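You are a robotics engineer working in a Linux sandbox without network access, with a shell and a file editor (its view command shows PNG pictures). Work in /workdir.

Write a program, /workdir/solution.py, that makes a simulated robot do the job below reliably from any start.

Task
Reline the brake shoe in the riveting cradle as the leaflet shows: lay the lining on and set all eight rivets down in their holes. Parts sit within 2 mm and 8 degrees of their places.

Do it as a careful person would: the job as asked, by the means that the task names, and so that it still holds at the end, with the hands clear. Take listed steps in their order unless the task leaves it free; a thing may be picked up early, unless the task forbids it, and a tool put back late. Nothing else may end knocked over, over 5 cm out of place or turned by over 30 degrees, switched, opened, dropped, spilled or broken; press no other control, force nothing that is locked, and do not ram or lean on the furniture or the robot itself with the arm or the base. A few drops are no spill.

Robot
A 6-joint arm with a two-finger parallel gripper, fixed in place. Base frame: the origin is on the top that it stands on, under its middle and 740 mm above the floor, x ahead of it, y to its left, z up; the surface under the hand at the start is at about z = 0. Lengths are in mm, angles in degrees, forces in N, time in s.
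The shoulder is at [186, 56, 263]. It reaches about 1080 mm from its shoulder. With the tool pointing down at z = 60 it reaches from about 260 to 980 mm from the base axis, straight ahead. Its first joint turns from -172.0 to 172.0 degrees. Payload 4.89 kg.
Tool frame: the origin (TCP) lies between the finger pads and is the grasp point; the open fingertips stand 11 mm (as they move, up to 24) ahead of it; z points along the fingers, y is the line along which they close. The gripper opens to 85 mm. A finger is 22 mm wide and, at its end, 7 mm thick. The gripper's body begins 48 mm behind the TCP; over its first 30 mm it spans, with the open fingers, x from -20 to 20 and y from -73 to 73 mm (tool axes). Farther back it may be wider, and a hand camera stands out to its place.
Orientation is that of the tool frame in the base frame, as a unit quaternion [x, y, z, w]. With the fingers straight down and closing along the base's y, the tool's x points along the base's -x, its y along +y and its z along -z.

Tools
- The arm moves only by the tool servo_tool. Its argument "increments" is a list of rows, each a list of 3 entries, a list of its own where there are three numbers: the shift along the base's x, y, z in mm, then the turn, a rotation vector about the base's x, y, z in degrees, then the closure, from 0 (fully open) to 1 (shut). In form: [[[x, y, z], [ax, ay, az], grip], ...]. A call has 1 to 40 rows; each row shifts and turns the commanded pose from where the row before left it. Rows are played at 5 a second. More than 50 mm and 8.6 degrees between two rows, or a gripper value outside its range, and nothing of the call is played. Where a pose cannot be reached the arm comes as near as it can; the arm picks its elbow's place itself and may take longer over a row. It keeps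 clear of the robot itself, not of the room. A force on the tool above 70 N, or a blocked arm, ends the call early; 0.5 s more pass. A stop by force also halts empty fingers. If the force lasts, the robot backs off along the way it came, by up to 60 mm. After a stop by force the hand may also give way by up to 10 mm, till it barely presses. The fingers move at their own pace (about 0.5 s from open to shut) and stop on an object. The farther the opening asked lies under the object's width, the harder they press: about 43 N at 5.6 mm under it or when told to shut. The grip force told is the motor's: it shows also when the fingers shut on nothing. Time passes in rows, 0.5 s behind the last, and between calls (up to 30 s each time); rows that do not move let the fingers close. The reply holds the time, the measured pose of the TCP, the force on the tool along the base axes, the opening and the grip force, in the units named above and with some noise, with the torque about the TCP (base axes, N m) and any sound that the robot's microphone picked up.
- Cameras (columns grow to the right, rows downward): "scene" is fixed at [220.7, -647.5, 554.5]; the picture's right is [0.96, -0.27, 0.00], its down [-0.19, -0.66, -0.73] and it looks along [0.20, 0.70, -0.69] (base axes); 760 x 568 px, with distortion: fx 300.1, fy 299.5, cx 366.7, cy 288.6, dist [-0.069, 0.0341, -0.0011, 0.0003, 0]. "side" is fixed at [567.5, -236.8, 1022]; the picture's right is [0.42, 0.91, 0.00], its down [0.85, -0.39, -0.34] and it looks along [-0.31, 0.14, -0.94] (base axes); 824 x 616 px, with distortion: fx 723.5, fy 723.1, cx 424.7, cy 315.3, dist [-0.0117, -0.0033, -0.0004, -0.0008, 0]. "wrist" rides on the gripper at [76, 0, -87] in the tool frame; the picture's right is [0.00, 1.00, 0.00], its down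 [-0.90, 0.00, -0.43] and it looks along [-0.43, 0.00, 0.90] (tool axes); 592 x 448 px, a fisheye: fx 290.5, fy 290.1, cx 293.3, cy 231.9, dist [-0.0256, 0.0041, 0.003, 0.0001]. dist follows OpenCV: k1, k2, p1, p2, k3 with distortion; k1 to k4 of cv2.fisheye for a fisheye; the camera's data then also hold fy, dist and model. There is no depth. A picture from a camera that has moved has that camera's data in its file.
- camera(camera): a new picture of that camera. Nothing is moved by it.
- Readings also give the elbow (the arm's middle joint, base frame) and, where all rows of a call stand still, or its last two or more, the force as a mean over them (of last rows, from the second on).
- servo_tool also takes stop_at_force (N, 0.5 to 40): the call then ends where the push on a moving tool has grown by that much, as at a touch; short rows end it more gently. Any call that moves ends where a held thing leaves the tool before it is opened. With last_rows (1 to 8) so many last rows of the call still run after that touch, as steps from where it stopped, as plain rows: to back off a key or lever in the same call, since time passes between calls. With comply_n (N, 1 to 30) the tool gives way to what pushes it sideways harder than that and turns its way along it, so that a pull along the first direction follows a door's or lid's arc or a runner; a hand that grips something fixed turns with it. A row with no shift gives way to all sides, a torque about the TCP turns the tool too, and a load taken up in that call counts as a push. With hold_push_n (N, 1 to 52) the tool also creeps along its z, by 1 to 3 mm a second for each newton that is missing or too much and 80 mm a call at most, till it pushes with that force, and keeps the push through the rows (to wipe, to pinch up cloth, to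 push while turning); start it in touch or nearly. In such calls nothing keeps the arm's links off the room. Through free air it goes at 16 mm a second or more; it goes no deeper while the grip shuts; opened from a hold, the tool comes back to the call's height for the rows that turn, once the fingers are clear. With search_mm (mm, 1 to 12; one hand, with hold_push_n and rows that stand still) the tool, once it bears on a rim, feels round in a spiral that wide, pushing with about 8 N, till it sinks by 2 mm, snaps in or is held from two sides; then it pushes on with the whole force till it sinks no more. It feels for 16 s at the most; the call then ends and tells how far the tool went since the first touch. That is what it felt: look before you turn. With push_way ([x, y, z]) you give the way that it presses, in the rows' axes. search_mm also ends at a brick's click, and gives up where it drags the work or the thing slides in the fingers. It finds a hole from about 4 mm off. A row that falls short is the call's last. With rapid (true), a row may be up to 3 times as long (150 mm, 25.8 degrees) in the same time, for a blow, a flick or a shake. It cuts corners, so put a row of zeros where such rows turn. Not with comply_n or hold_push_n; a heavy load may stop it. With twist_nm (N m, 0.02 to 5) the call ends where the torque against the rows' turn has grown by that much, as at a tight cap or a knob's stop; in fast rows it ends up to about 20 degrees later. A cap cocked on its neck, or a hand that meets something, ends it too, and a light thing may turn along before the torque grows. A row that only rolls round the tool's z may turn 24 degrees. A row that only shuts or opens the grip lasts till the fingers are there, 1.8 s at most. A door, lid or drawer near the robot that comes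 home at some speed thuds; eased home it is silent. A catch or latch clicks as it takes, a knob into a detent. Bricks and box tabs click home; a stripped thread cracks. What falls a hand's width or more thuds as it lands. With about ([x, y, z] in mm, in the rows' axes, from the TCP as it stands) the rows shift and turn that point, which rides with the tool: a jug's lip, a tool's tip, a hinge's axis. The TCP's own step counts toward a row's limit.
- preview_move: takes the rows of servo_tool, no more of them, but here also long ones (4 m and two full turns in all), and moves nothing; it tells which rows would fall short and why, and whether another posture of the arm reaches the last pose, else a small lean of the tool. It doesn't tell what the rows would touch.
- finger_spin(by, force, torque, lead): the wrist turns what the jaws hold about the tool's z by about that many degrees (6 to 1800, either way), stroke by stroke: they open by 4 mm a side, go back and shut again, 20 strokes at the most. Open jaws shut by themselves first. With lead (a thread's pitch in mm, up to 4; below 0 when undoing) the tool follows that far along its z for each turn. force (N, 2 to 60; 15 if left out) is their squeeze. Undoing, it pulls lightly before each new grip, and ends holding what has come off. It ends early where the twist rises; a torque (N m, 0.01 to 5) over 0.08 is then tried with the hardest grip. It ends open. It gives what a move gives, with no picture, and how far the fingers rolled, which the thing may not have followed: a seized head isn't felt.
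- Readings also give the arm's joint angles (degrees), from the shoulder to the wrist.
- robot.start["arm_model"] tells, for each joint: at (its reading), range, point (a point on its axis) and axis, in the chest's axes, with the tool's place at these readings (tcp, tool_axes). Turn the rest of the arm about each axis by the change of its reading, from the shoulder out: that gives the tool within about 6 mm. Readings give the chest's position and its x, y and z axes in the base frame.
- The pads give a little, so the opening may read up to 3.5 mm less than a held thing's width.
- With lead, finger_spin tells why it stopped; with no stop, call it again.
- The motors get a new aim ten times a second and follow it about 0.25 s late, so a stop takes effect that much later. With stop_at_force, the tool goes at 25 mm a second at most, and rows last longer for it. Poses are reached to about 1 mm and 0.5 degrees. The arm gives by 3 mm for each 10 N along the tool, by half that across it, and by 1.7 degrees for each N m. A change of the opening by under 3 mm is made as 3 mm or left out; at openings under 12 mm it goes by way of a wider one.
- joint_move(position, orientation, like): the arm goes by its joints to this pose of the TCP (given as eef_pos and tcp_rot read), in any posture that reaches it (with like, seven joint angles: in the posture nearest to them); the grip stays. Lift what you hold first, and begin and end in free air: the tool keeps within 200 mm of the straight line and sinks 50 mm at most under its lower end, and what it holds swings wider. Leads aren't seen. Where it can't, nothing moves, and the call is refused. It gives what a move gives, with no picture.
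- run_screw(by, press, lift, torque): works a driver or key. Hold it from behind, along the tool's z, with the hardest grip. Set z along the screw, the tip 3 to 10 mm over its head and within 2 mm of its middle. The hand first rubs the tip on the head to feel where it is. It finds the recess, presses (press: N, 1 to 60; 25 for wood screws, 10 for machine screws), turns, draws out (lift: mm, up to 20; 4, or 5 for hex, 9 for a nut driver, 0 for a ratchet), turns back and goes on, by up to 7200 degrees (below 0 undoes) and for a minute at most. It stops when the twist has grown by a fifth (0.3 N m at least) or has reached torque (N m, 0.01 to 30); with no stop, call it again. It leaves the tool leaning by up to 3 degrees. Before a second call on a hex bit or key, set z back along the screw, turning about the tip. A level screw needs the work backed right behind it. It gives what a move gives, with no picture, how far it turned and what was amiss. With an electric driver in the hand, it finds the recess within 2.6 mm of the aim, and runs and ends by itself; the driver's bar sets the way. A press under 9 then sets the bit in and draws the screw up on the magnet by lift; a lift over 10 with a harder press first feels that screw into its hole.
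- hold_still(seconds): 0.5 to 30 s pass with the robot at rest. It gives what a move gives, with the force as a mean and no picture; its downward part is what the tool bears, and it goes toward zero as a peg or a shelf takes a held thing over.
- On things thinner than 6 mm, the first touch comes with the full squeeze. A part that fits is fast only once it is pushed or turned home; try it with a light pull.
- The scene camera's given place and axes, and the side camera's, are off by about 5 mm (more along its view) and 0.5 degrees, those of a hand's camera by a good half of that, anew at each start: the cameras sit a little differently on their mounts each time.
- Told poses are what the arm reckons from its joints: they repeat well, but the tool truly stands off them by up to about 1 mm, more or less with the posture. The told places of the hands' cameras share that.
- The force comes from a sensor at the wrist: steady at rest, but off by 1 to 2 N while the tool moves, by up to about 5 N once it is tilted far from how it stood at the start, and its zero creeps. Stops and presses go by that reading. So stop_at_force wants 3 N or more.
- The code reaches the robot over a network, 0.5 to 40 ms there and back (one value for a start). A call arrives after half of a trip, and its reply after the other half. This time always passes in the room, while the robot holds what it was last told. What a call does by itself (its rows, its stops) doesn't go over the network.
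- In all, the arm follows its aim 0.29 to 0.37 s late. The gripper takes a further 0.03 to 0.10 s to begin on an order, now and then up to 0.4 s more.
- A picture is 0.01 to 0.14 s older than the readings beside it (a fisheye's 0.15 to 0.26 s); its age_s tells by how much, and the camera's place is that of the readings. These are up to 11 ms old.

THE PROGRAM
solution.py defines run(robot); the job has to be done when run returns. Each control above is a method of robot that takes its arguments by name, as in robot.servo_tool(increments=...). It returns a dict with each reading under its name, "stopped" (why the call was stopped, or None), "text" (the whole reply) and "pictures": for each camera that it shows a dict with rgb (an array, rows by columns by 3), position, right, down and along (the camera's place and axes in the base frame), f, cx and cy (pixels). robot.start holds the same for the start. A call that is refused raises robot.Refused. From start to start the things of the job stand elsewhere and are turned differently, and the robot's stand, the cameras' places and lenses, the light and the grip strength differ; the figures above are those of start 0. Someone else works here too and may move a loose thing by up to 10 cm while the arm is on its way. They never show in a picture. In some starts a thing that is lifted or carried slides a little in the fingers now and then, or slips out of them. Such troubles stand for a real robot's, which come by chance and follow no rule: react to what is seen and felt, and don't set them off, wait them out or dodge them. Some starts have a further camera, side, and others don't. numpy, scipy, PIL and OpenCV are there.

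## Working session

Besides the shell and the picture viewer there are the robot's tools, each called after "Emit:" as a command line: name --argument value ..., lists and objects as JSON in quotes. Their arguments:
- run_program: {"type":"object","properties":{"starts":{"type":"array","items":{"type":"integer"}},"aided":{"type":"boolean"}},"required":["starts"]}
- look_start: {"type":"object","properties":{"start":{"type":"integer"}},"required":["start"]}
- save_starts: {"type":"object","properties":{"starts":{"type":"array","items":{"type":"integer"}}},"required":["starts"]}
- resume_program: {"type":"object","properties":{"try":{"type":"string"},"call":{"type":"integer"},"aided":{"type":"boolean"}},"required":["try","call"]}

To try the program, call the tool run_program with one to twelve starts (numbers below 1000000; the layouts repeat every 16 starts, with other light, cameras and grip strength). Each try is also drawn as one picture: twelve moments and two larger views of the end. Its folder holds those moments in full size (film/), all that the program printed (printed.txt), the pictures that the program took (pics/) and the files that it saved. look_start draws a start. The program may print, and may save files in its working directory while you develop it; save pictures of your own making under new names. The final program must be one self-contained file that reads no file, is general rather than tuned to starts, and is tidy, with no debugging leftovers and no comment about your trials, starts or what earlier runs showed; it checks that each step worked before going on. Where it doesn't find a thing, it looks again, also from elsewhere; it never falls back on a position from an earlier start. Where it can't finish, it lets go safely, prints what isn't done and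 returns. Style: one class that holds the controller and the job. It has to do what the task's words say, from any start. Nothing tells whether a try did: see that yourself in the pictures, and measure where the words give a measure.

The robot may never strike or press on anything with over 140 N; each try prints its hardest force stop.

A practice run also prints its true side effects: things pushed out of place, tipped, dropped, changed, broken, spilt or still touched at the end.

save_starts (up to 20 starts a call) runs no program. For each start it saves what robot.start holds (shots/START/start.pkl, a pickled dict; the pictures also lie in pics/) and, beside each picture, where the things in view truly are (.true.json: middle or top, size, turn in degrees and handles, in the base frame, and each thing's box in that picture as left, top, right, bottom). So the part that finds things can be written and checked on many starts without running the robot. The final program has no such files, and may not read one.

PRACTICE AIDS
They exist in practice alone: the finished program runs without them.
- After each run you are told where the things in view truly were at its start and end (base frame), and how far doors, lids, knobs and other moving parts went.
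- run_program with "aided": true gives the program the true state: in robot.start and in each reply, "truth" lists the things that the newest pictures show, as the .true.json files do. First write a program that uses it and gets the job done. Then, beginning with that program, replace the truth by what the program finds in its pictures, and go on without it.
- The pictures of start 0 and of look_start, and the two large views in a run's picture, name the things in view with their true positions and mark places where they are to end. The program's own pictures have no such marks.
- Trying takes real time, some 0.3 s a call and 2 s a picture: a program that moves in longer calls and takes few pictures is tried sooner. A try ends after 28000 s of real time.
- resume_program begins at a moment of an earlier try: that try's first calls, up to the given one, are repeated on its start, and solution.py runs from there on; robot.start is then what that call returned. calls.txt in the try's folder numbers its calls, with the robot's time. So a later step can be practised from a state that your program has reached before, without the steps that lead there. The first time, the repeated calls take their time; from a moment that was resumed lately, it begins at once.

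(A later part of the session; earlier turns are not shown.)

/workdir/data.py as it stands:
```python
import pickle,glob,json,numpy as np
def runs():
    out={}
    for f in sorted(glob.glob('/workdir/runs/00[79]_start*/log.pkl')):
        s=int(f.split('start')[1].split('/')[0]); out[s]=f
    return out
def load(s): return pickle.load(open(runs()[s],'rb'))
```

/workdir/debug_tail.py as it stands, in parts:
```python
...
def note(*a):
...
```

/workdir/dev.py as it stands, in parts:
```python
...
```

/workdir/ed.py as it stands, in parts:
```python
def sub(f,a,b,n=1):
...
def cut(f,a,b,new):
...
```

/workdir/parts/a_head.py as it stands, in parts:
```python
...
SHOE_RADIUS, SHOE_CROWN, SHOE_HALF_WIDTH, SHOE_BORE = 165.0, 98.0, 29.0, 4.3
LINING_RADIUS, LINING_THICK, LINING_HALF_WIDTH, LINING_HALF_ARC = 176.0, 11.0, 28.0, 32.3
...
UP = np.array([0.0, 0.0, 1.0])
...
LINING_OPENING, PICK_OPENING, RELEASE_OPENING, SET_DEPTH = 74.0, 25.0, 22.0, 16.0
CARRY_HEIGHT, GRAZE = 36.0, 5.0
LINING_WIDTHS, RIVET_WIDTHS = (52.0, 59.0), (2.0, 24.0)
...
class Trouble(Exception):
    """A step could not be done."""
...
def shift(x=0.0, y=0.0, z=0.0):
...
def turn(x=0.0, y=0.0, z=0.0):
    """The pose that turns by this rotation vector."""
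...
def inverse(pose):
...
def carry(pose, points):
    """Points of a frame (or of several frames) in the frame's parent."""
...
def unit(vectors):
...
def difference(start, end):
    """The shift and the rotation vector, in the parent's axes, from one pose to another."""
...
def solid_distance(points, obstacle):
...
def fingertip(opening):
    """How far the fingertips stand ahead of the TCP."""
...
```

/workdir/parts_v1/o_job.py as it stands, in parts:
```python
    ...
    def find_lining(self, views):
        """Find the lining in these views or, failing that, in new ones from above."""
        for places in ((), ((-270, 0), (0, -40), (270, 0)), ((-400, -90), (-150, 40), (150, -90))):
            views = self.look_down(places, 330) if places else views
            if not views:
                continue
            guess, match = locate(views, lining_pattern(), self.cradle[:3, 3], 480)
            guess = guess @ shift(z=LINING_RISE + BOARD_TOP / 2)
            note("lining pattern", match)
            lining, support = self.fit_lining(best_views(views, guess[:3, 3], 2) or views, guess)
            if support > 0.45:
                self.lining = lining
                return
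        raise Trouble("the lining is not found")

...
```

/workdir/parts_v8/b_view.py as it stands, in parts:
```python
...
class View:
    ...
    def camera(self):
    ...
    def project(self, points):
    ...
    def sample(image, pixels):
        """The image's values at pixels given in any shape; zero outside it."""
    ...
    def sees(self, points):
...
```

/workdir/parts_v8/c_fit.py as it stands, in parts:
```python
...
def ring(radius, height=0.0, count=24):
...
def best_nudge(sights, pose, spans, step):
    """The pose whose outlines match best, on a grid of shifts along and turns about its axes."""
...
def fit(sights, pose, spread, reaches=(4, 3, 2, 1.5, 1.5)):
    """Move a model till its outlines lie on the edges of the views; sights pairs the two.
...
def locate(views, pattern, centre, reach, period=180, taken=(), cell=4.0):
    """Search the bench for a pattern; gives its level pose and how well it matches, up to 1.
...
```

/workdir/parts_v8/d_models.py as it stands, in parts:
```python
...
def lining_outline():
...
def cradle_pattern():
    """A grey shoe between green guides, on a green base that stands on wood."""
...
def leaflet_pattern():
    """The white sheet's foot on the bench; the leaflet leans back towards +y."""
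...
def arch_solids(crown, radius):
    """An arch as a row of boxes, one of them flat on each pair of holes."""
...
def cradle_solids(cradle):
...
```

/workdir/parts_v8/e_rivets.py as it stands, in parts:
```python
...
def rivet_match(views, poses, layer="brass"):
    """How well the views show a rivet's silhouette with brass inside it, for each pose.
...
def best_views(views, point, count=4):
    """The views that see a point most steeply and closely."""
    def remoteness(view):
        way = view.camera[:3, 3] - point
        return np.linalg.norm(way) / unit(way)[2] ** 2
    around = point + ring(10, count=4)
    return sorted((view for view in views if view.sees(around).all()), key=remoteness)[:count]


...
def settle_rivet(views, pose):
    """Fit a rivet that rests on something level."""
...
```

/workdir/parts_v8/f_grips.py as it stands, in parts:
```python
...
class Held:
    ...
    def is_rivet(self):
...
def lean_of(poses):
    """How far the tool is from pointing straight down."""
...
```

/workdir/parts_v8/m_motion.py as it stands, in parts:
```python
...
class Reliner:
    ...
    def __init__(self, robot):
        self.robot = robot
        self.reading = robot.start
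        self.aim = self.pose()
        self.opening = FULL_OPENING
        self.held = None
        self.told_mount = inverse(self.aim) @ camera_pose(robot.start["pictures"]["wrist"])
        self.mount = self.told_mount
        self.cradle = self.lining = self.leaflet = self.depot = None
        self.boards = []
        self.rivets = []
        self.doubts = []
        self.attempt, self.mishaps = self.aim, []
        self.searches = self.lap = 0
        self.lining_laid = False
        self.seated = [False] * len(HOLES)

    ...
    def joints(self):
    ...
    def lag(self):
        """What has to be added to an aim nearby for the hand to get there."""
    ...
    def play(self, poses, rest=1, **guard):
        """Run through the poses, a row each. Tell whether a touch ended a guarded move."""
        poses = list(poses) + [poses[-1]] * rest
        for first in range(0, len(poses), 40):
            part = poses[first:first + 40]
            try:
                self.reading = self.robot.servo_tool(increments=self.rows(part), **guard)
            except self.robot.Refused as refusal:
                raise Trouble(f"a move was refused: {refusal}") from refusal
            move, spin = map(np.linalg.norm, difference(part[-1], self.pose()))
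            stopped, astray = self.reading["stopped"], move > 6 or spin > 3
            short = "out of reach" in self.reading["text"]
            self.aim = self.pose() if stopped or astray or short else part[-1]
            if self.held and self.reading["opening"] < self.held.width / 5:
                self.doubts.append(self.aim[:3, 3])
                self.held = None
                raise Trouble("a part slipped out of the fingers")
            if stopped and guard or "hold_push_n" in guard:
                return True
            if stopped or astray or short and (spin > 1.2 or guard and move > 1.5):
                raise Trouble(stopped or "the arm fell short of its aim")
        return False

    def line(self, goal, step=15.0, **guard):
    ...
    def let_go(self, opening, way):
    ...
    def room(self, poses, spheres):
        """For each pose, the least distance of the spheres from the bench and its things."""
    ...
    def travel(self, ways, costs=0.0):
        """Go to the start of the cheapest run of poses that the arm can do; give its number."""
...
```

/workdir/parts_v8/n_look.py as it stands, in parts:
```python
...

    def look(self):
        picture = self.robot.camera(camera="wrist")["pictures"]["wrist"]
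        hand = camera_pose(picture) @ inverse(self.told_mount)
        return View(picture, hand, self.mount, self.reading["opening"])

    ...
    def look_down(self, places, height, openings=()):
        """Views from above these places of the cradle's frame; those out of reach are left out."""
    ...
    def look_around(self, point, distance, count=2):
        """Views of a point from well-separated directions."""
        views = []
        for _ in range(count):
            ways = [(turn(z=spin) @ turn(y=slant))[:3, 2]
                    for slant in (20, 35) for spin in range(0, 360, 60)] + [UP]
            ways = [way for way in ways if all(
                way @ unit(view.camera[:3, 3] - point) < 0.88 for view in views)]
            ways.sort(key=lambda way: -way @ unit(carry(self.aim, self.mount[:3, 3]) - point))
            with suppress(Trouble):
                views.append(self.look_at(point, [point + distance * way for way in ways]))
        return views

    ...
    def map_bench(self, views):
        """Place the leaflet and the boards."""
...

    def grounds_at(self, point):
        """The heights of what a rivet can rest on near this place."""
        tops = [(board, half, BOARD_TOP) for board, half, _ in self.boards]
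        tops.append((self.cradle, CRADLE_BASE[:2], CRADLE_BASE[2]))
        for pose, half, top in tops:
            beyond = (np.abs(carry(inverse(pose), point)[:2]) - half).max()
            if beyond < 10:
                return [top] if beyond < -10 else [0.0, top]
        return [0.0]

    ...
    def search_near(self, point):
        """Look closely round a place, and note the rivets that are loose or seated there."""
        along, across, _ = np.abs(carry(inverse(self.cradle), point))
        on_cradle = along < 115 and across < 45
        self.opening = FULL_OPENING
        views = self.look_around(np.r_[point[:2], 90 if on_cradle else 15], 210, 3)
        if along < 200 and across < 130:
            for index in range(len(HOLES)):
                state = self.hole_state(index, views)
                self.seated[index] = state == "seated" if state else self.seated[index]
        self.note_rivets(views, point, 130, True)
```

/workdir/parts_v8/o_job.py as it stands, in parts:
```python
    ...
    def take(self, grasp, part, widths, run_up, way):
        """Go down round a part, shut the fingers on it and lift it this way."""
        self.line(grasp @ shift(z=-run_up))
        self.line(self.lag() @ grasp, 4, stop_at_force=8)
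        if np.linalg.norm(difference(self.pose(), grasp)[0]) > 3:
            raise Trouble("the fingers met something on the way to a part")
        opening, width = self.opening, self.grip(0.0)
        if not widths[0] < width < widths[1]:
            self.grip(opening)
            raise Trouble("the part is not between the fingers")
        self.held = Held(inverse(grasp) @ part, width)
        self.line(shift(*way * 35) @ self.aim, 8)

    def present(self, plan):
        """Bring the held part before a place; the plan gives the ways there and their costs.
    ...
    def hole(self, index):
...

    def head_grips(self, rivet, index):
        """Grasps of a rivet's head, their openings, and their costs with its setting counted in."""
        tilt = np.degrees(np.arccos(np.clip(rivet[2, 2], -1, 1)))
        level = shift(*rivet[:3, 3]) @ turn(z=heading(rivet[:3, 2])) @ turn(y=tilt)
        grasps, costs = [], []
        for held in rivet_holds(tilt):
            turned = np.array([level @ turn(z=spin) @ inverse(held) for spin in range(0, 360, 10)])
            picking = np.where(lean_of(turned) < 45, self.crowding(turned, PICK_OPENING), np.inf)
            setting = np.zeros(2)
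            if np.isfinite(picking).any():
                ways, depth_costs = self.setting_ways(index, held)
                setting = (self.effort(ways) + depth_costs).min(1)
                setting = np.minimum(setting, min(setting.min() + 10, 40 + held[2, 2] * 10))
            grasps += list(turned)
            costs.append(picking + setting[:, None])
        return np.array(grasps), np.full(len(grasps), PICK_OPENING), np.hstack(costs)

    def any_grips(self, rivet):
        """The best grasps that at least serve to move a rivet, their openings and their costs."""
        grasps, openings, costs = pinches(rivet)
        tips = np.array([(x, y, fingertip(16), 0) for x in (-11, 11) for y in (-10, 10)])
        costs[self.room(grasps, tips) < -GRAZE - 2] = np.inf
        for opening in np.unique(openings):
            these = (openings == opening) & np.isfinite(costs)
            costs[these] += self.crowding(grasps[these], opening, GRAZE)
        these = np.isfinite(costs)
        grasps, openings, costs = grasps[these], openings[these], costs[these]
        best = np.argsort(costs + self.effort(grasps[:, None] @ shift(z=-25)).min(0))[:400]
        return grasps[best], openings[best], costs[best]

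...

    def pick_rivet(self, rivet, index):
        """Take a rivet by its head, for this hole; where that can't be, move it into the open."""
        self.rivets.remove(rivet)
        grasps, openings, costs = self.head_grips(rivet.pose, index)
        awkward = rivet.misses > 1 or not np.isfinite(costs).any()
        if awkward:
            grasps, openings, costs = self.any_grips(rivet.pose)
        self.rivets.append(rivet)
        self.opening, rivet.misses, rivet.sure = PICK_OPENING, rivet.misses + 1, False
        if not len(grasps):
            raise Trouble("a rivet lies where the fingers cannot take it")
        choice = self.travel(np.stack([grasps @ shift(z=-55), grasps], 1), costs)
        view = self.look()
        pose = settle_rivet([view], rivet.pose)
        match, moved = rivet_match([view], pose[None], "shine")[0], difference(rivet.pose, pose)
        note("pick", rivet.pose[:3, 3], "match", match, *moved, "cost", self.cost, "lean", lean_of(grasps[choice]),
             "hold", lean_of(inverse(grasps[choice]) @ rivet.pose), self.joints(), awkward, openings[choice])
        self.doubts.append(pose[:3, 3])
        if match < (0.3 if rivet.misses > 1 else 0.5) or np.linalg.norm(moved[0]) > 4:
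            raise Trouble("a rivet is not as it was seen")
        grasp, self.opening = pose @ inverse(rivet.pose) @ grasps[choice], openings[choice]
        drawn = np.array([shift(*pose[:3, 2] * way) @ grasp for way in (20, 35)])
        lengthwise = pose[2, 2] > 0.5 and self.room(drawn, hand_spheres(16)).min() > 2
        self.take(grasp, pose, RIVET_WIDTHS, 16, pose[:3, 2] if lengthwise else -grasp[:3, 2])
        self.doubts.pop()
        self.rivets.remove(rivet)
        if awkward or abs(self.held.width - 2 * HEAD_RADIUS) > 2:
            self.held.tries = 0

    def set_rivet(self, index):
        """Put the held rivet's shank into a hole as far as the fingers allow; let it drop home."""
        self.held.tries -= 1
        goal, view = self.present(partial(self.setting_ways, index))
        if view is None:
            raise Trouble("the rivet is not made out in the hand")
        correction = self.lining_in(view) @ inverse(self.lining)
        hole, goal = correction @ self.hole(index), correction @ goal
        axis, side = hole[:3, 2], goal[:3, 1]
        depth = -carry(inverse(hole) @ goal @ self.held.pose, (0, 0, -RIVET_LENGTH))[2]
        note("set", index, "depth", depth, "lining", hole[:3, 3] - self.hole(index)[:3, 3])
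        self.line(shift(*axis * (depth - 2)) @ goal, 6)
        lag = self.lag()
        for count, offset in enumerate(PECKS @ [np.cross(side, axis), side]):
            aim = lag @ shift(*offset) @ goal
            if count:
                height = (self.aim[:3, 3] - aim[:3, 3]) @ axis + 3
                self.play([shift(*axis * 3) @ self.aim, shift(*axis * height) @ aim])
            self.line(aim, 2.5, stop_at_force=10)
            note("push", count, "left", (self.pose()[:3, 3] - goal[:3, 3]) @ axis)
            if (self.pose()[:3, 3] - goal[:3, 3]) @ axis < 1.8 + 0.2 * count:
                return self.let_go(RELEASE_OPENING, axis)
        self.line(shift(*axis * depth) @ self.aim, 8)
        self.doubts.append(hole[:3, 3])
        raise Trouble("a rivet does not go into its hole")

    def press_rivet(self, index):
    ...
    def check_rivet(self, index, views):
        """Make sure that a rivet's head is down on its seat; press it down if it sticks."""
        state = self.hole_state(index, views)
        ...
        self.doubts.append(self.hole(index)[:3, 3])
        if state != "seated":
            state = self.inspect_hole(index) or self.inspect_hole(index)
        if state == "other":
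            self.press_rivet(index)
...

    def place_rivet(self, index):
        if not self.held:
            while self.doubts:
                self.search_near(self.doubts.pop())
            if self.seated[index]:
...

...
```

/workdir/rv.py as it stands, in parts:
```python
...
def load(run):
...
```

```bash
cd /workdir; cat mkres.py; cat ed.py; cat parts/b_view.py | sed -n 1,99p
```

```text
"""a build that takes up an earlier try with one rivet lacking: mkres.py RUN x y z hole depot_x depot_y depot_yaw"""
import sys,pickle,os,numpy as np
run=sys.argv[1]; x,y,z,hole,dx,dy,dyaw=map(float,sys.argv[2:9])
V,mount,cradle,lining,leaflet,boards=pickle.load(open(f'/workdir/runs/{run}/views.pkl','rb'))
os.system('/workdir/build.sh')
A=lambda a:'np.array(%r)'%a.tolist()
open('/workdir/solution.py','a').write(f'''
def _resume(self):
    self.mount,self.cradle,self.lining,self.leaflet={A(mount)},{A(cradle)},{A(lining)},{A(leaflet)}
    self.boards=[{",".join("(%s,%r,%r)"%(A(b),h,u) for b,h,u in boards)}]
    self.depot=shift({dx},{dy},52)@turn(z={dyaw}); self.lining_laid=True
    self.seated=[i!={int(hole)} for i in range(8)]; self.doubts=[np.array([{x},{y},{z}])]
    try: self.persist(partial(self.place_rivet,{int(hole)}),10)
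    except Trouble as t: print('stopped',t)
    self.clear_off(); print(self.seated)
Reliner.run=_resume
''')
def sub(f,a,b,n=1):
    f='/workdir/parts/'+f if '/' not in f else f
    s=open(f).read(); assert s.count(a)>=1,(f,a); open(f,'w').write(s.replace(a,b) if n==0 else s.replace(a,b,n))
def cut(f,a,b,new):
    f='/workdir/parts/'+f if '/' not in f else f
    s=open(f).read(); i=s.index(a); j=s.index(b,i) if b else len(s); open(f,'w').write(s[:i]+new+s[j:])


# ---------------------------------------------------------------- pictures

def camera_pose(picture):
    """Where the camera is said to be: x to the right, y down and z along its view."""
    pose = shift(*picture["position"])
    axes = np.array([picture["right"], picture["down"], picture["along"]], float).T
    pose[:3, :3] = Rotation.from_matrix(axes).as_matrix()
    return pose


class View:
    """A picture of the hand's fisheye camera, with the hand's pose and the camera's mount."""

    def __init__(self, picture, hand, mount, opening):
        self.hand, self.mount, self.opening = hand, mount, opening
        self.focal = np.array([picture["f"], picture["fy"]])
        self.centre = np.array([picture["cx"], picture["cy"]])
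        self.bend = np.r_[picture["dist"][3::-1], 1.0]
        rgb = picture["rgb"].astype(np.float32)
        self.colour = cv2.GaussianBlur(np.sqrt(255 * rgb), (0, 0), 0.7)
        dx, dy = np.gradient(self.colour, axis=(1, 0))
        self.tensor = np.stack([(a * b).sum(2) for a, b in ((dx, dx), (dx, dy), (dy, dy))], 2)
        red, green, blue = np.log(cv2.GaussianBlur(rgb, (0, 0), 0.9) + 6).transpose(2, 0, 1)
        self.layers = {"blue": blue, "green": green, "red": red - green, "yellow": green - blue,
                       "paper": 3 * blue - 2 * red, "wood": red - blue + green / 2,
                       "brass": self.brass(red, green, blue)}
        bright = (green > 5.35) | (green - blue > 0.7)
        self.layers["shine"] = np.maximum(self.layers["brass"], bright)
        self.lens = self.lens_mask(rgb.shape[:2])
        self.remount(mount)

    def remount(self, mount):
        self.mount = mount
        self.free = self.lens * (1 - self.hand_mask(self.lens.shape))

    @property
    def camera(self):
        return self.hand @ self.mount

    def project(self, points):
        local = carry(inverse(self.camera), points)
        radius = np.hypot(local[..., 0], local[..., 1]) + 1e-9
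        angle = np.minimum(np.arctan2(radius, local[..., 2]), 1.5)
        bent = angle * np.polyval(self.bend, angle ** 2)
        return local[..., :2] * (bent / radius)[..., None] * self.focal + self.centre

    def brass(self, red, green, blue):
        """From 0 to 1 on spots that are yellower than the wood around and not brown, or glare."""
        def ground(layer):
            return cv2.medianBlur(np.clip(layer * 200, 0, 255).astype(np.uint8), size) / 200
        size = 2 * int(3 * HEAD_RADIUS * self.focal[0] / max(self.camera[2, 3] - 20, 130)) + 1
        yellow = green - blue
        gold = (yellow - np.maximum(ground(yellow), 0.22) - 0.04) / 0.2
        gold = np.minimum(gold, (0.6 * yellow - 0.04 - (red - green)) / 0.08)
        glare = np.minimum((blue - 4.4 - ground(blue - 4.4)) / 0.25, (0.28 - yellow) / 0.1)
        glare = 0.7 * np.minimum(glare, 1) * (green > 5.35) * (ground(yellow) > 0.12)
        brass = np.clip(np.maximum(gold, glare), 0, 1).astype(np.float32)
        return cv2.morphologyEx(brass, cv2.MORPH_CLOSE, np.ones((3, 3)))

    def dark_spots(self):
        """High on spots that are darker than their surroundings and as large as a counterbore."""
        disc = cv2.getStructuringElement(cv2.MORPH_ELLIPSE, (31, 31))
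        spots = np.tanh(cv2.morphologyEx(self.layers["green"], cv2.MORPH_BLACKHAT, disc) / 0.3)
        near, far = (cv2.GaussianBlur(spots, (0, 0), blur) for blur in (4, 10))
        return (near - far) * self.free

    def lens_mask(self, shape):
        rows, columns = np.indices(shape)
        mask = np.hypot(columns - self.centre[0], rows - self.centre[1]) < LENS_RADIUS
        mask[:3], mask[-3:], mask[:, :3], mask[:, -3:] = False, False, False, False
        return mask.astype(np.float32)

    def hand_mask(self, shape):
        mask = np.zeros(shape, np.float32)
        gap, tip = self.opening / 2, fingertip(self.opening)
        for side in (-1, 1):
            pad = [(x, gap + y, tip - z) for x in (-11, 11) for y in (-0.5, 8) for z in (0, 39)]
            back = [(x, gap + y, tip - z) for x in (-9, 9) for y in (0, 14) for z in (12, 39)]
            links = [(x, y, z) for x in (-20, 20) for y, z in (
                (gap, tip - 39), (gap + 30, tip - 42), (gap / 2 + 54, tip / 2 - 58), (8, -55))]
            body = [(x, y, z) for x in (-20, 24) for y in (0, 70) for z in (-48, -75)]
            for part in (pad, back, links, body):
                pixels = self.project(carry(self.hand, np.array(part) * (1, side, 1)))
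                cv2.fillConvexPoly(mask, cv2.convexHull(pixels.round().astype(np.int32)), 1)
        return cv2.dilate(mask, np.ones((5, 5)))

    @staticmethod
    def sample(image, pixels):
        """The image's values at pixels given in any shape; zero outside it."""
        count, depth = pixels.size // 2, image.shape[2:]
        table = np.zeros((count // 256 + 1, 256, 2), np.float32)
        table.reshape(-1)[:pixels.size] = pixels.ravel()
        values = cv2.remap(image, table, None, cv2.INTER_LINEAR)
        return values.reshape(-1, *depth)[:count].reshape(pixels.shape[:-1] + depth)

    def sees(self, points):
        return self.sample(self.free, self.project(points)) > 0.5
```

```bash
cd /workdir; rm -rf parts_v9; cp -r parts parts_v9; grep -n "\.sees(\|View(" parts/*.py; sed -n 95,148p parts/a_head.py; ls parts; cat build.sh; sed -n 1,80p final.py
```

```text
parts/e_rivets.py:43:    return sorted((view for view in views if view.sees(around).all()), key=remoteness)[:count]
parts/n_look.py:7:        return View(picture, hand, self.mount, self.reading["opening"])


def heading(vector):
    return float(np.degrees(np.arctan2(vector[1], vector[0])))


def wrap(angle, period=360.0):
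    return (angle + period / 2) % period - period / 2


def difference(start, end):
    """The shift and the rotation vector, in the parent's axes, from one pose to another."""
    spin = Rotation.from_matrix(end[:3, :3] @ start[:3, :3].T).as_rotvec(degrees=True)
    return end[:3, 3] - start[:3, 3], spin


def between(start, end, step=10.0, step_angle=4.0):
    """Poses on the straight way from start to end, without start."""
    move, spin = difference(start, end)
    count = int(max(1, np.ceil(np.linalg.norm(move) / step),
                    np.ceil(np.linalg.norm(spin) / step_angle)))
    part = np.arange(1, count + 1)[:, None] / count
    poses = np.tile(start, (count, 1, 1))
    poses[:, :3, :3] = Rotation.from_rotvec(part * spin, degrees=True).as_matrix() @ start[:3, :3]
    poses[:, :3, 3] += part * move
    return poses


def hand_pose(point, yaw, lean=0.0):
    """Fingers down; the camera stands out towards -x at yaw 0, and a lean raises it."""
    return shift(*point) @ turn(z=yaw) @ turn(y=180.0 + lean)


def on_arch(radius, angle, side=0.0):
    """The frame on an arch's surface at this angle from its crown, z pointing outward."""
    return shift(z=-radius) @ turn(y=angle) @ shift(y=side, z=radius)


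def solid(pose, half, rounding=0.0):
    """An obstacle: a box, its upright edges pushed out and rounded by so much."""
    return inverse(pose), np.array(half, float), rounding


def solid_distance(points, obstacle):
    to_local, half, rounding = obstacle
    over = np.abs(carry(to_local, points)) - half
    flat = (np.hypot(np.maximum(over[..., 0], 0), np.maximum(over[..., 1], 0))
            + np.minimum(over[..., :2].max(-1), 0) - rounding)
    return (np.hypot(np.maximum(flat, 0), np.maximum(over[..., 2], 0))
            + np.minimum(np.maximum(flat, over[..., 2]), 0))


# ---------------------------------------------------------------- the arm's build

a_head.py
b_view.py
c_fit.py
d_models.py
e_rivets.py
f_grips.py
m_motion.py
n_look.py
o_job.py
#!/bin/bash
cd /workdir; cat parts/[a-z]_*.py debug_tail.py > solution.py; python3 -m py_compile solution.py && wc -l solution.py
"""build the program without its development notes"""
import ast,glob,re,sys
src=''.join(open(f).read() for f in sorted(glob.glob('/workdir/parts/[a-z]_*.py')))
drop=set()
for n in ast.walk(ast.parse(src)):
    if isinstance(n,ast.Expr) and isinstance(n.value,ast.Call) and getattr(n.value.func,'id','') in('note','note_truth') or isinstance(n,ast.Assign) and ast.unparse(n.targets[0]) in('self.cost','hole_shows.last'):
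        drop|=set(range(n.lineno,n.end_lineno+1))
out=''.join(l for i,l in enumerate(src.splitlines(True),1) if i not in drop)
tree=ast.parse(out); open(sys.argv[1],'w').write(out)
loads={n.id for n in ast.walk(tree) if isinstance(n,ast.Name) and isinstance(n.ctx,ast.Load)}|{n.attr for n in ast.walk(tree) if isinstance(n,ast.Attribute) and isinstance(n.ctx,ast.Load)}
for n in ast.walk(tree):
    if isinstance(n,(ast.FunctionDef,ast.ClassDef)) and n.name not in loads and not n.name.startswith('__'): print('unused def',n.name)
    if isinstance(n,ast.alias) and (n.asname or n.name) not in loads: print('unused import',n.name)
    if isinstance(n,ast.Attribute) and isinstance(n.ctx,ast.Store) and n.attr not in loads: print('unused attr',n.attr)
    if isinstance(n,ast.FunctionDef):
        L={m.id for m in ast.walk(n) if isinstance(m,ast.Name) and isinstance(m.ctx,ast.Load)}
        for m in ast.walk(n):
            if isinstance(m,ast.Name) and isinstance(m.ctx,ast.Store) and m.id not in L and m.id!='_': print('unused local',n.name,m.id)
        for a in n.args.args:
            if a.arg not in L and a.arg!='self': print('unused arg',n.name,a.arg)
for n in tree.body:
    if isinstance(n,ast.Assign):
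        for m in ast.walk(n.targets[0]):
            if isinstance(m,ast.Name) and m.id not in loads: print('unused const',m.id)
for i,l in enumerate(out.splitlines(),1):
    if len(l)>100: print('long',i,len(l),l.strip()[:50])
print(len(out.splitlines()),'lines')
```

```bash
cd /workdir; cat > /tmp/e.py <<'E'
import sys; sys.path.insert(0,'/workdir')
from ed import *
sub('a_head.py','''

# ---------------------------------------------------------------- the arm's build
''','''

def hidden(point, eyes, obstacles):
    """For each eye, whether one of the obstacles stands between it and a point."""
    rays = point + unit(eyes - point)[..., None, :] * np.arange(20, 150, 5)[:, None]
    gaps = [solid_distance(rays, obstacle).min(-1) for obstacle in obstacles]
    return np.min([np.ones(rays.shape[:-2]), *gaps], 0) < 0


# ---------------------------------------------------------------- the arm's build
''')
sub('b_view.py','''    """A picture of the hand's fisheye camera, with the hand's pose and the camera's mount."""

    def __init__(self, picture, hand, mount, opening):
        self.hand, self.mount, self.opening = hand, mount, opening
''','''    """A picture of the hand's fisheye camera, with the hand's pose and the camera's mount.

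    The screens are obstacles that hide what lies behind them.
    """

    def __init__(self, picture, hand, mount, opening, screens):
        self.hand, self.mount, self.opening, self.screens = hand, mount, opening, screens
''')
sub('b_view.py','''    def sees(self, points):
        return self.sample(self.free, self.project(points)) > 0.5
''','''    def sees(self, point):
        around = self.sample(self.free, self.project(point + ring(10, count=4)))
        return around.min() > 0.5 and not hidden(point, self.camera[:3, 3], self.screens)
''')
sub('e_rivets.py','''    around = point + ring(10, count=4)
    return sorted((view for view in views if view.sees(around).all()), key=remoteness)[:count]
''','''    return sorted((view for view in views if view.sees(point)), key=remoteness)[:count]
''')
sub('n_look.py','''    def look(self):
''','''    def screens(self):
        """What may hide a rivet: the cradle with the lining on it."""
        if not self.lining_laid:
            return []
        return cradle_solids(self.cradle) + arch_solids(self.lining, LINING_RADIUS)

    def look(self):
''')
sub('n_look.py','''self.mount, self.reading["opening"])''','''self.mount, self.reading["opening"], self.screens())''')
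sub('n_look.py','''        """Views of a point from well-separated directions."""
        views = []
        for _ in range(count):
            ways = [(turn(z=spin) @ turn(y=slant))[:3, 2]
                    for slant in (20, 35) for spin in range(0, 360, 60)] + [UP]
            ways = [way for way in ways if all(
                way @ unit(view.camera[:3, 3] - point) < 0.88 for view in views)]
''','''        """Views of a point from well-separated directions, past the cradle where that can be."""
        views = []
        for _ in range(count):
            ways = [(turn(z=spin) @ turn(y=slant))[:3, 2]
                    for slant in (20, 35) for spin in range(0, 360, 60)] + [UP]
            ways = [way for way in ways if all(
                way @ unit(view.camera[:3, 3] - point) < 0.88 for view in views)]
            ways = [way for way in ways if not hidden(point, point + way, self.screens())] or ways
''')
sub('n_look.py','''on_cradle = along < 115 and across < 45
''','''on_cradle = along < 115 and across < 45 and point[2] > 45
''')
sub('n_look.py','''    def grounds_at(self, point):
''','''    def take_stock(self):
        """See anew where the leaflet, the boards and the cradle with its lining stand."""
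        views = self.look_down(((250, -20), (0, -20), (-250, -20)), 340)
        self.map_bench(views)
        cradle = locate(views, cradle_pattern(), self.cradle[:3, 3], 250)[0] @ shift(z=SHOE_CROWN)
        cradle = cradle @ turn(z=180 * (cradle[:3, 0] @ self.cradle[:3, 0] < 0))
        laid = inverse(self.cradle) @ self.lining
        sights = [(view, lining_outline()) for view in views]
        guess = best_nudge(sights, cradle @ laid, (8, 8, 0, 0, 0, 4), 2.0)
        lining, support = fit(sights, guess, (2, 2, 0, 0, 0, 1))
        move, spin = map(np.linalg.norm, difference(self.lining, lining))
        note("stock", support, move, spin)
        self.lining_laid = support > 0.35
        if not self.lining_laid:
            raise Trouble("the lining is no longer seen on the shoe")
        if move > 4 or spin > 1.5:
            self.cradle, self.lining = lining @ inverse(laid), lining
        self.upset = False

    def grounds_at(self, point):
''')
sub('m_motion.py','''        self.lining_laid = False
''','''        self.lining_laid = self.upset = False
''')
sub('m_motion.py','''            if stopped or astray or short and (spin > 1.2 or guard and move > 1.5):
                raise''','''            if stopped or astray or short and (spin > 1.2 or guard and move > 1.5):
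                self.upset |= not short
                raise''')
sub('o_job.py','''        self.line(grasp @ shift(z=-run_up))
        self.line(self.lag()''','''        self.line(grasp @ shift(z=-run_up))
        unloaded = self.reading["force"][2]
        self.line(self.lag()''')
sub('o_job.py','''        self.line(shift(*way * 35) @ self.aim, 8)

''','''        gripping = self.aim
        self.line(shift(*way * 35) @ gripping, 8, rest=3)
        note("load", unloaded - self.reading["force"][2])
        if self.held.is_rivet() and unloaded - self.reading["force"][2] > 2.2:
            self.upset = True
            self.line(gripping, 4, stop_at_force=12)
            self.let_go(opening, -grasp[:3, 2])
            raise Trouble("the fingers have caught more than the part")

''')
sub('o_job.py','''    def head_grips(self, rivet, index):
''','''    def drawbacks(self, grasps, rivet):
        """What it costs that the pads may catch something else, or the camera miss the rivet."""
        gap = np.array([(x, y, fingertip(16) - 2, 0) for x in (-12.5, 0, 12.5) for y in (-4, 4)])
        eyes = (grasps @ shift(z=-LOOK_BACK) @ self.mount)[:, :3, 3]
        return (10 * np.maximum(-self.room(grasps, gap), 0)
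                + 12 * hidden(rivet[:3, 3], eyes, self.screens()))

    def head_grips(self, rivet, index):
''')
sub('o_job.py','''            costs.append(picking + setting[:, None])
''','''            costs.append(picking + self.drawbacks(turned, rivet) + setting[:, None])
''')
sub('o_job.py','''        grasps, openings, costs = grasps[these], openings[these], costs[these]
        best''','''        grasps, openings = grasps[these], openings[these]
        costs = costs[these] + self.drawbacks(grasps, rivet)
        best''')
cut('o_job.py','''        choice = self.travel(np.stack([grasps @ shift(z=-55), grasps], 1), costs)''','''        grasp, self.opening = pose @''','''        choice = self.travel(np.stack([grasps @ shift(z=-LOOK_BACK), grasps], 1), costs)
        note("pick", rivet.pose[:3, 3], "cost", self.cost, "lean", lean_of(grasps[choice]),
             "hold", lean_of(inverse(grasps[choice]) @ rivet.pose), self.joints(), awkward, openings[choice])
        self.doubts.append(rivet.pose[:3, 3])
        pose = self.last_look(rivet)
''')
sub('o_job.py','''    def pick_rivet(self, rivet, index):
''','''    def last_look(self, rivet):
        """The pose of the rivet before the fingers, made finer unless the cradle hides it."""
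        view = self.look()
        if hidden(rivet.pose[:3, 3], view.camera[:3, 3], view.screens):
            note("blind")
            return rivet.pose
        pose = settle_rivet([view], rivet.pose)
        match, move = rivet_match([view], pose[None], "shine")[0], difference(rivet.pose, pose)[0]
        note("match", match, move)
        if match < (0.3 if rivet.misses > 1 else 0.5) or np.linalg.norm(move) > 4:
            raise Trouble("a rivet is not as it was seen")
        return pose

    def pick_rivet(self, rivet, index):
''')
sub('a_head.py','CARRY_HEIGHT, GRAZE = 36.0, 5.0','CARRY_HEIGHT, LOOK_BACK, GRAZE = 36.0, 55.0, 5.0')
sub('o_job.py','''        self.doubts.append(hole[:3, 3])
        raise Trouble("a rivet does not go into its hole")''','''        self.doubts.append(hole[:3, 3])
        self.upset = True
        raise Trouble("a rivet does not go into its hole")''')
sub('o_job.py','''        if state != "seated":
            raise Trouble("a rivet is not down in its hole")''','''        if state != "seated":
            self.upset = True
            raise Trouble("a rivet is not down in its hole")''')
sub('o_job.py','''    def place_rivet(self, index):
        if not self.held:''','''    def place_rivet(self, index):
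        if self.upset:
            self.take_stock()
        if not self.held:''')
E
python3 /tmp/e.py; ./build.sh; cat debug_tail.py; grep -n "def unit" -A3 parts/a_head.py; grep -n "View(" *.py exp/*.py | grep -v "^solution\|^final_v"
```

```text
1962 solution.py


import pickle as _pickle, time as _time, traceback as _tb
_LOG=open('notes.txt','w'); _REP=open('replies.txt','w'); _VIEWS=[]; _ME=[]; _N=[0]
def _f(x):
    if isinstance(x,np.ndarray): return '['+' '.join('%.1f'%v for v in x.ravel())+']'
    if isinstance(x,(float,np.floating)): return '%.2f'%x
    if isinstance(x,(list,tuple)): return '('+' '.join(_f(v) for v in x)+')'
    return str(x)
def note(*a):
    print('%.0fs c%d #%d'%(_ME[0].reading['time_s'],_N[0],len(_VIEWS)-1),*map(_f,a),file=_LOG,flush=True)
class _Spy:
    def __init__(self,robot): self._r=robot; self.start=robot.start; self.Refused=robot.Refused
    def __getattr__(self,name):
        fn=getattr(self._r,name)
        def call(**k):
            _N[0]+=1
            try: r=fn(**k)
            except self._r.Refused as e:
                print('c%d'%_N[0],name,'REFUSED',e,file=_REP,flush=True); raise
            rows=k.get('increments',[])
            print('c%d'%_N[0],name,len(rows),_f(np.sum([x[0] for x in rows],0)) if rows else '',{a:b for a,b in k.items() if a!='increments'},'|',r['text'].replace('\n',' ; ')[:900],file=_REP,flush=True)
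            if name=='camera':
                picture=r['pictures']['wrist']; me=_ME[0]
                _VIEWS.append((picture,camera_pose(picture)@inverse(me.told_mount),me.reading['opening'],me.reading['time_s'],r.get('truth')))
            return r
        return call
_play=Reliner.play
def _play2(self,*a,**k):
    try: return _play(self,*a,**k)
    finally:
        if self.reading['stopped']: note('stopped:',self.reading['stopped'][:70],'| open',self.reading['opening'],'at',self.reading['eef_pos'])
Reliner.play=_play2
_tinit=Trouble.__init__
def _tinit2(self,*a): _tinit(self,*a); note('TROUBLE',*a)
Trouble.__init__=_tinit2
def run(robot):
    me=Reliner(_Spy(robot)); _ME.append(me)
    try: me.run()
    except Exception: note(_tb.format_exc()); print(_tb.format_exc()[-600:])
    finally:
        note('cpu',_time.process_time())
        _pickle.dump((_VIEWS,me.mount,me.cradle,me.lining,me.leaflet,me.boards),open('views.pkl','wb'))
def note_truth(view,expected,seen):
    T=_VIEWS[-1][4]
    if T:
        t=min([t for t in T if t['name'].endswith('rivet')],key=lambda t:np.linalg.norm(np.array(t['centre'])-view.hand[:3,3]))
        c=carry(inverse(view.hand),t['centre']); note('   true slide',c-carry(expected,(0,0,-10.5)),'err',carry(seen,(0,0,-10.5))-c)
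93:def unit(vectors):
94-    return vectors / (np.linalg.norm(vectors, axis=-1, keepdims=True) + 1e-12)
95-
96-
dev.py:17:        v=View(p,camera_pose(p)@inverse(nom),nom if mount is None else mount,r['opening']); v.tag=n; v.rgb=p['rgb']; v.reading=r; out.append(v)
rv.py:12:            p,h,o,t,tr=V[i]; v=View(p,h,mount,o); v.rgb=p['rgb']; v.t=t; v.truth=tr; return v
```

```bash
cd /workdir; sed -i "s/v=View(p,h,mount,o)/v=View(p,h,mount,o,[])/" rv.py; sed -i "s/r\['opening'\]); v.tag/r['opening'],[]); v.tag/" dev.py
cat > t25.py <<'E'
from rv import *
import sys,re
from multiprocessing import Pool
def f(d):
    V,m=load(d)
    N=[l for l in open('runs/'+d+'/notes.txt') if ' leaflet ' in l]
    out=[]
    for l in N[1:3]:
        k=int(re.search(r'#(\d+)',l).group(1))
        views=[V[i] for i in range(k-6,k+1) if V[i].camera[2,3]>250 and V[i].opening>80]
        c0=m['cradle']
        along=lambda v:carry(inverse(c0),v.camera[:3,3])[0]
        views=[min(views,key=lambda v:abs(along(v)-a)) for a in (250,0,-250)]
        cradle,match=locate(views,cradle_pattern(),c0[:3,3],250)
        cradle=cradle@shift(z=SHOE_CROWN); cradle=cradle@turn(z=180*(cradle[:3,0]@c0[:3,0]<0))
        laid=inverse(c0)@m['lining']
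        sights=[(v,lining_outline()) for v in views]
        guess=best_nudge(sights,cradle@laid,(8,8,0,0,0,4),2.0)
        lining,support=fit(sights,guess,(2,2,0,0,0,1))
        lm=locate(views,leaflet_pattern(),c0[:3,3],350,360)[1]
        out.append('%s #%d match %.2f off %s support %.2f %s %s leaflet %.2f'%(d,k,match,difference(c0,cradle)[0].round(1),support,*[x.round(1) for x in difference(m['lining'],lining)],lm))
    return out
if __name__=='__main__':
    ds=[d.split('/')[1] for d in sorted(glob.glob('runs/038_*')+glob.glob('runs/040_*')+glob.glob('runs/028_*'))]
    with Pool(4) as p:
        for o in p.imap(f,ds): print(*o,sep='\n')
E
time python3 t25.py
```

```text
028_start44 #15 match 0.85 off [0. 0. 0.] support 0.88 [-1.4  0.5  0. ] [ 0.   0.  -0.2] leaflet 1.00
028_start45 #15 match 0.82 off [0.  0.  0.1] support 0.85 [-2.1  0.9  0.1] [ 0.   0.  -0.1] leaflet 1.00
028_start46 #20 match 0.85 off [0. 0. 0.] support 0.87 [-1.1  0.4  0. ] [ 0.  0. -0.] leaflet 1.00
028_start47 #15 match 0.86 off [ 0.   0.  -0.1] support 0.85 [-1.1 -0.3 -0.1] [ 0.  0. -0.] leaflet 0.99
028_start48 #15 match 0.81 off [ 0.   0.  -0.2] support 0.83 [-0.4  0.6 -0.2] [ 0.   0.  -0.1] leaflet 0.92
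028_start49 #15 match 0.84 off [ 0.   0.  -0.5] support 0.89 [-1.4  0.3 -0.5] [-0. -0. -0.] leaflet 1.00
028_start50 #15 match 0.80 off [ 0.   0.  -0.1] support 0.81 [-0.4 -0.1 -0.1] [-0.  -0.  -0.3] leaflet 1.00
028_start51 #15 match 0.81 off [ 0.  0. -0.] support 0.80 [ 0.   0.3 -0. ] [ 0.   0.  -0.1] leaflet 1.00
028_start52 #15 match 0.84 off [0.  0.  0.1] support 0.85 [-1.6  0.4  0.1] [ 0.  -0.   0.2] leaflet 1.00
028_start56 #15 match 0.83 off [ 0.   0.  -0.4] support 0.85 [ 0.   0.3 -0.4] [-0.   0.  -0.2] leaflet 1.00
028_start59 #15 match 0.82 off [ 0.   0.  -0.1] support 0.90 [-0.5 -1.2 -0.1] [ 0.   0.  -0.1] leaflet 1.00
028_start72 #15 match 0.84 off [0.  0.  0.1] support 0.86 [-0.4 -0.1  0.1] [-0.  -0.  -0.1] leaflet 1.00
038_start80 #15 match 0.84 off [ 0.   0.  -0.4] support 0.77 [-1.4  0.7 -0.4] [-0.  -0.  -0.1] leaflet 1.00
038_start81 #15 match 0.83 off [0.  0.  0.1] support 0.88 [-1.   0.2  0.1] [ 0.   0.  -0.1] leaflet 1.00
038_start82 #15 match 0.83 off [0.  0.  0.7] support 0.60 [-0.7  0.1  0.7] [0.  0.  0.1] leaflet 1.00
038_start82 #54 match 0.80 off [0.  0.  0.7] support 0.68 [-1.6  0.   0.7] [-0.  -0.  -0.3] leaflet 1.00
038_start83 #15 match 0.80 off [ 0.   0.  -0.2] support 0.78 [-1.4 -1.  -0.1] [-0.  -0.  -0.1] leaflet 1.00
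038_start84 #14 match 0.92 off [ 0.   0.  -0.2] support 0.89 [-1.2 -0.  -0.2] [-0.   0.  -0.2] leaflet 1.00
038_start85 #15 match 0.83 off [ 0.   0.  -0.5] support 0.85 [-1.4  0.4 -0.5] [-0.  -0.  -0.1] leaflet 1.00
038_start86 #15 match 0.84 off [0.  0.  0.1] support 0.87 [-1.  -0.   0.1] [-0. -0. -0.] leaflet 1.00
038_start87 #15 match 0.84 off [ 0.   0.  -0.4] support 0.77 [ 0.  -0.8 -0.4] [ 0. -0. -0.] leaflet 1.00
038_start88 #15 match 0.86 off [0. 0. 0.] support 0.83 [-1.3 -0.2  0. ] [-0.   0.  -0.3] leaflet 1.00
038_start89 #15 match 0.85 off [ 0.   0.  -0.4] support 0.78 [-1.4  1.7 -0.4] [-0.  0.  0.] leaflet 1.00
038_start90 #15 match 0.82 off [ 0.   0.  -0.7] support 0.76 [-1.3  0.4 -0.7] [-0.  0. -0.] leaflet 1.00
038_start91 #15 match 0.88 off [ 0.   0.  -0.3] support 0.73 [-0.  -0.6 -0.3] [-0.  -0.   0.1] leaflet 1.00
040_start1 #20 match 0.85 off [ 0.   0.  -0.4] support 0.86 [-1.5 -0.  -0.4] [ 0. -0.  0.] leaflet 1.00
040_start1 #77 match 0.83 off [ 0.   0.  -0.4] support 0.90 [-1.3 -0.2 -0.4] [-0.   0.  -0.1] leaflet 1.00
040_start11 #20 match 0.81 off [ 0.  0. -0.] support 0.74 [-1.3 -2.  -0. ] [0.  0.  0.1] leaflet 1.00
040_start13 #15 match 0.85 off [ 0.  0. -0.] support 0.82 [-1.9  0.5 -0. ] [-0.   0.   0.1] leaflet 1.00
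040_start2 #15 match 0.84 off [ 0.   0.  -0.2] support 0.81 [-0.4  1.1 -0.2] [-0.  -0.  -0.2] leaflet 1.00
040_start2 #170 match 0.73 off [-24.  140.   -0.2] support 0.32 [-26.7 134.8  -0.2] [-0.  -0.  19.1] leaflet 0.69
040_start4 #15 match 0.81 off [ 0.   0.  -0.3] support 0.88 [-1.4  0.4 -0.3] [ 0.   0.  -0.1] leaflet 1.00
040_start6 #15 match 0.82 off [0.  0.  0.3] support 0.84 [-3.1  0.2  0.3] [-0.   0.  -0.1] leaflet 1.00
040_start7 #15 match 0.84 off [ 0.   0.  -0.6] support 0.80 [-1.2 -0.  -0.6] [ 0.  0. -0.] leaflet 1.00
040_start9 #15 match 0.84 off [0.  0.  0.3] support 0.76 [-1.2  0.2  0.3] [-0.  -0.  -0.2] leaflet 1.00
real	0m22.295s
user	0m35.999s
sys	0m5.481s
```

```bash
cd /workdir; python3 - <<'E'
import sys; sys.path.insert(0,'/workdir')
from ed import *
sub('n_look.py','support > 0.35','support > 0.45')
sub('n_look.py','if move > 4 or spin > 1.5','if move > 5 or spin > 1.5')
E
./build.sh; echo "SEED=41" >> solution.py; cat exp/e8.py >> solution.py
```

```text
1962 solution.py
```

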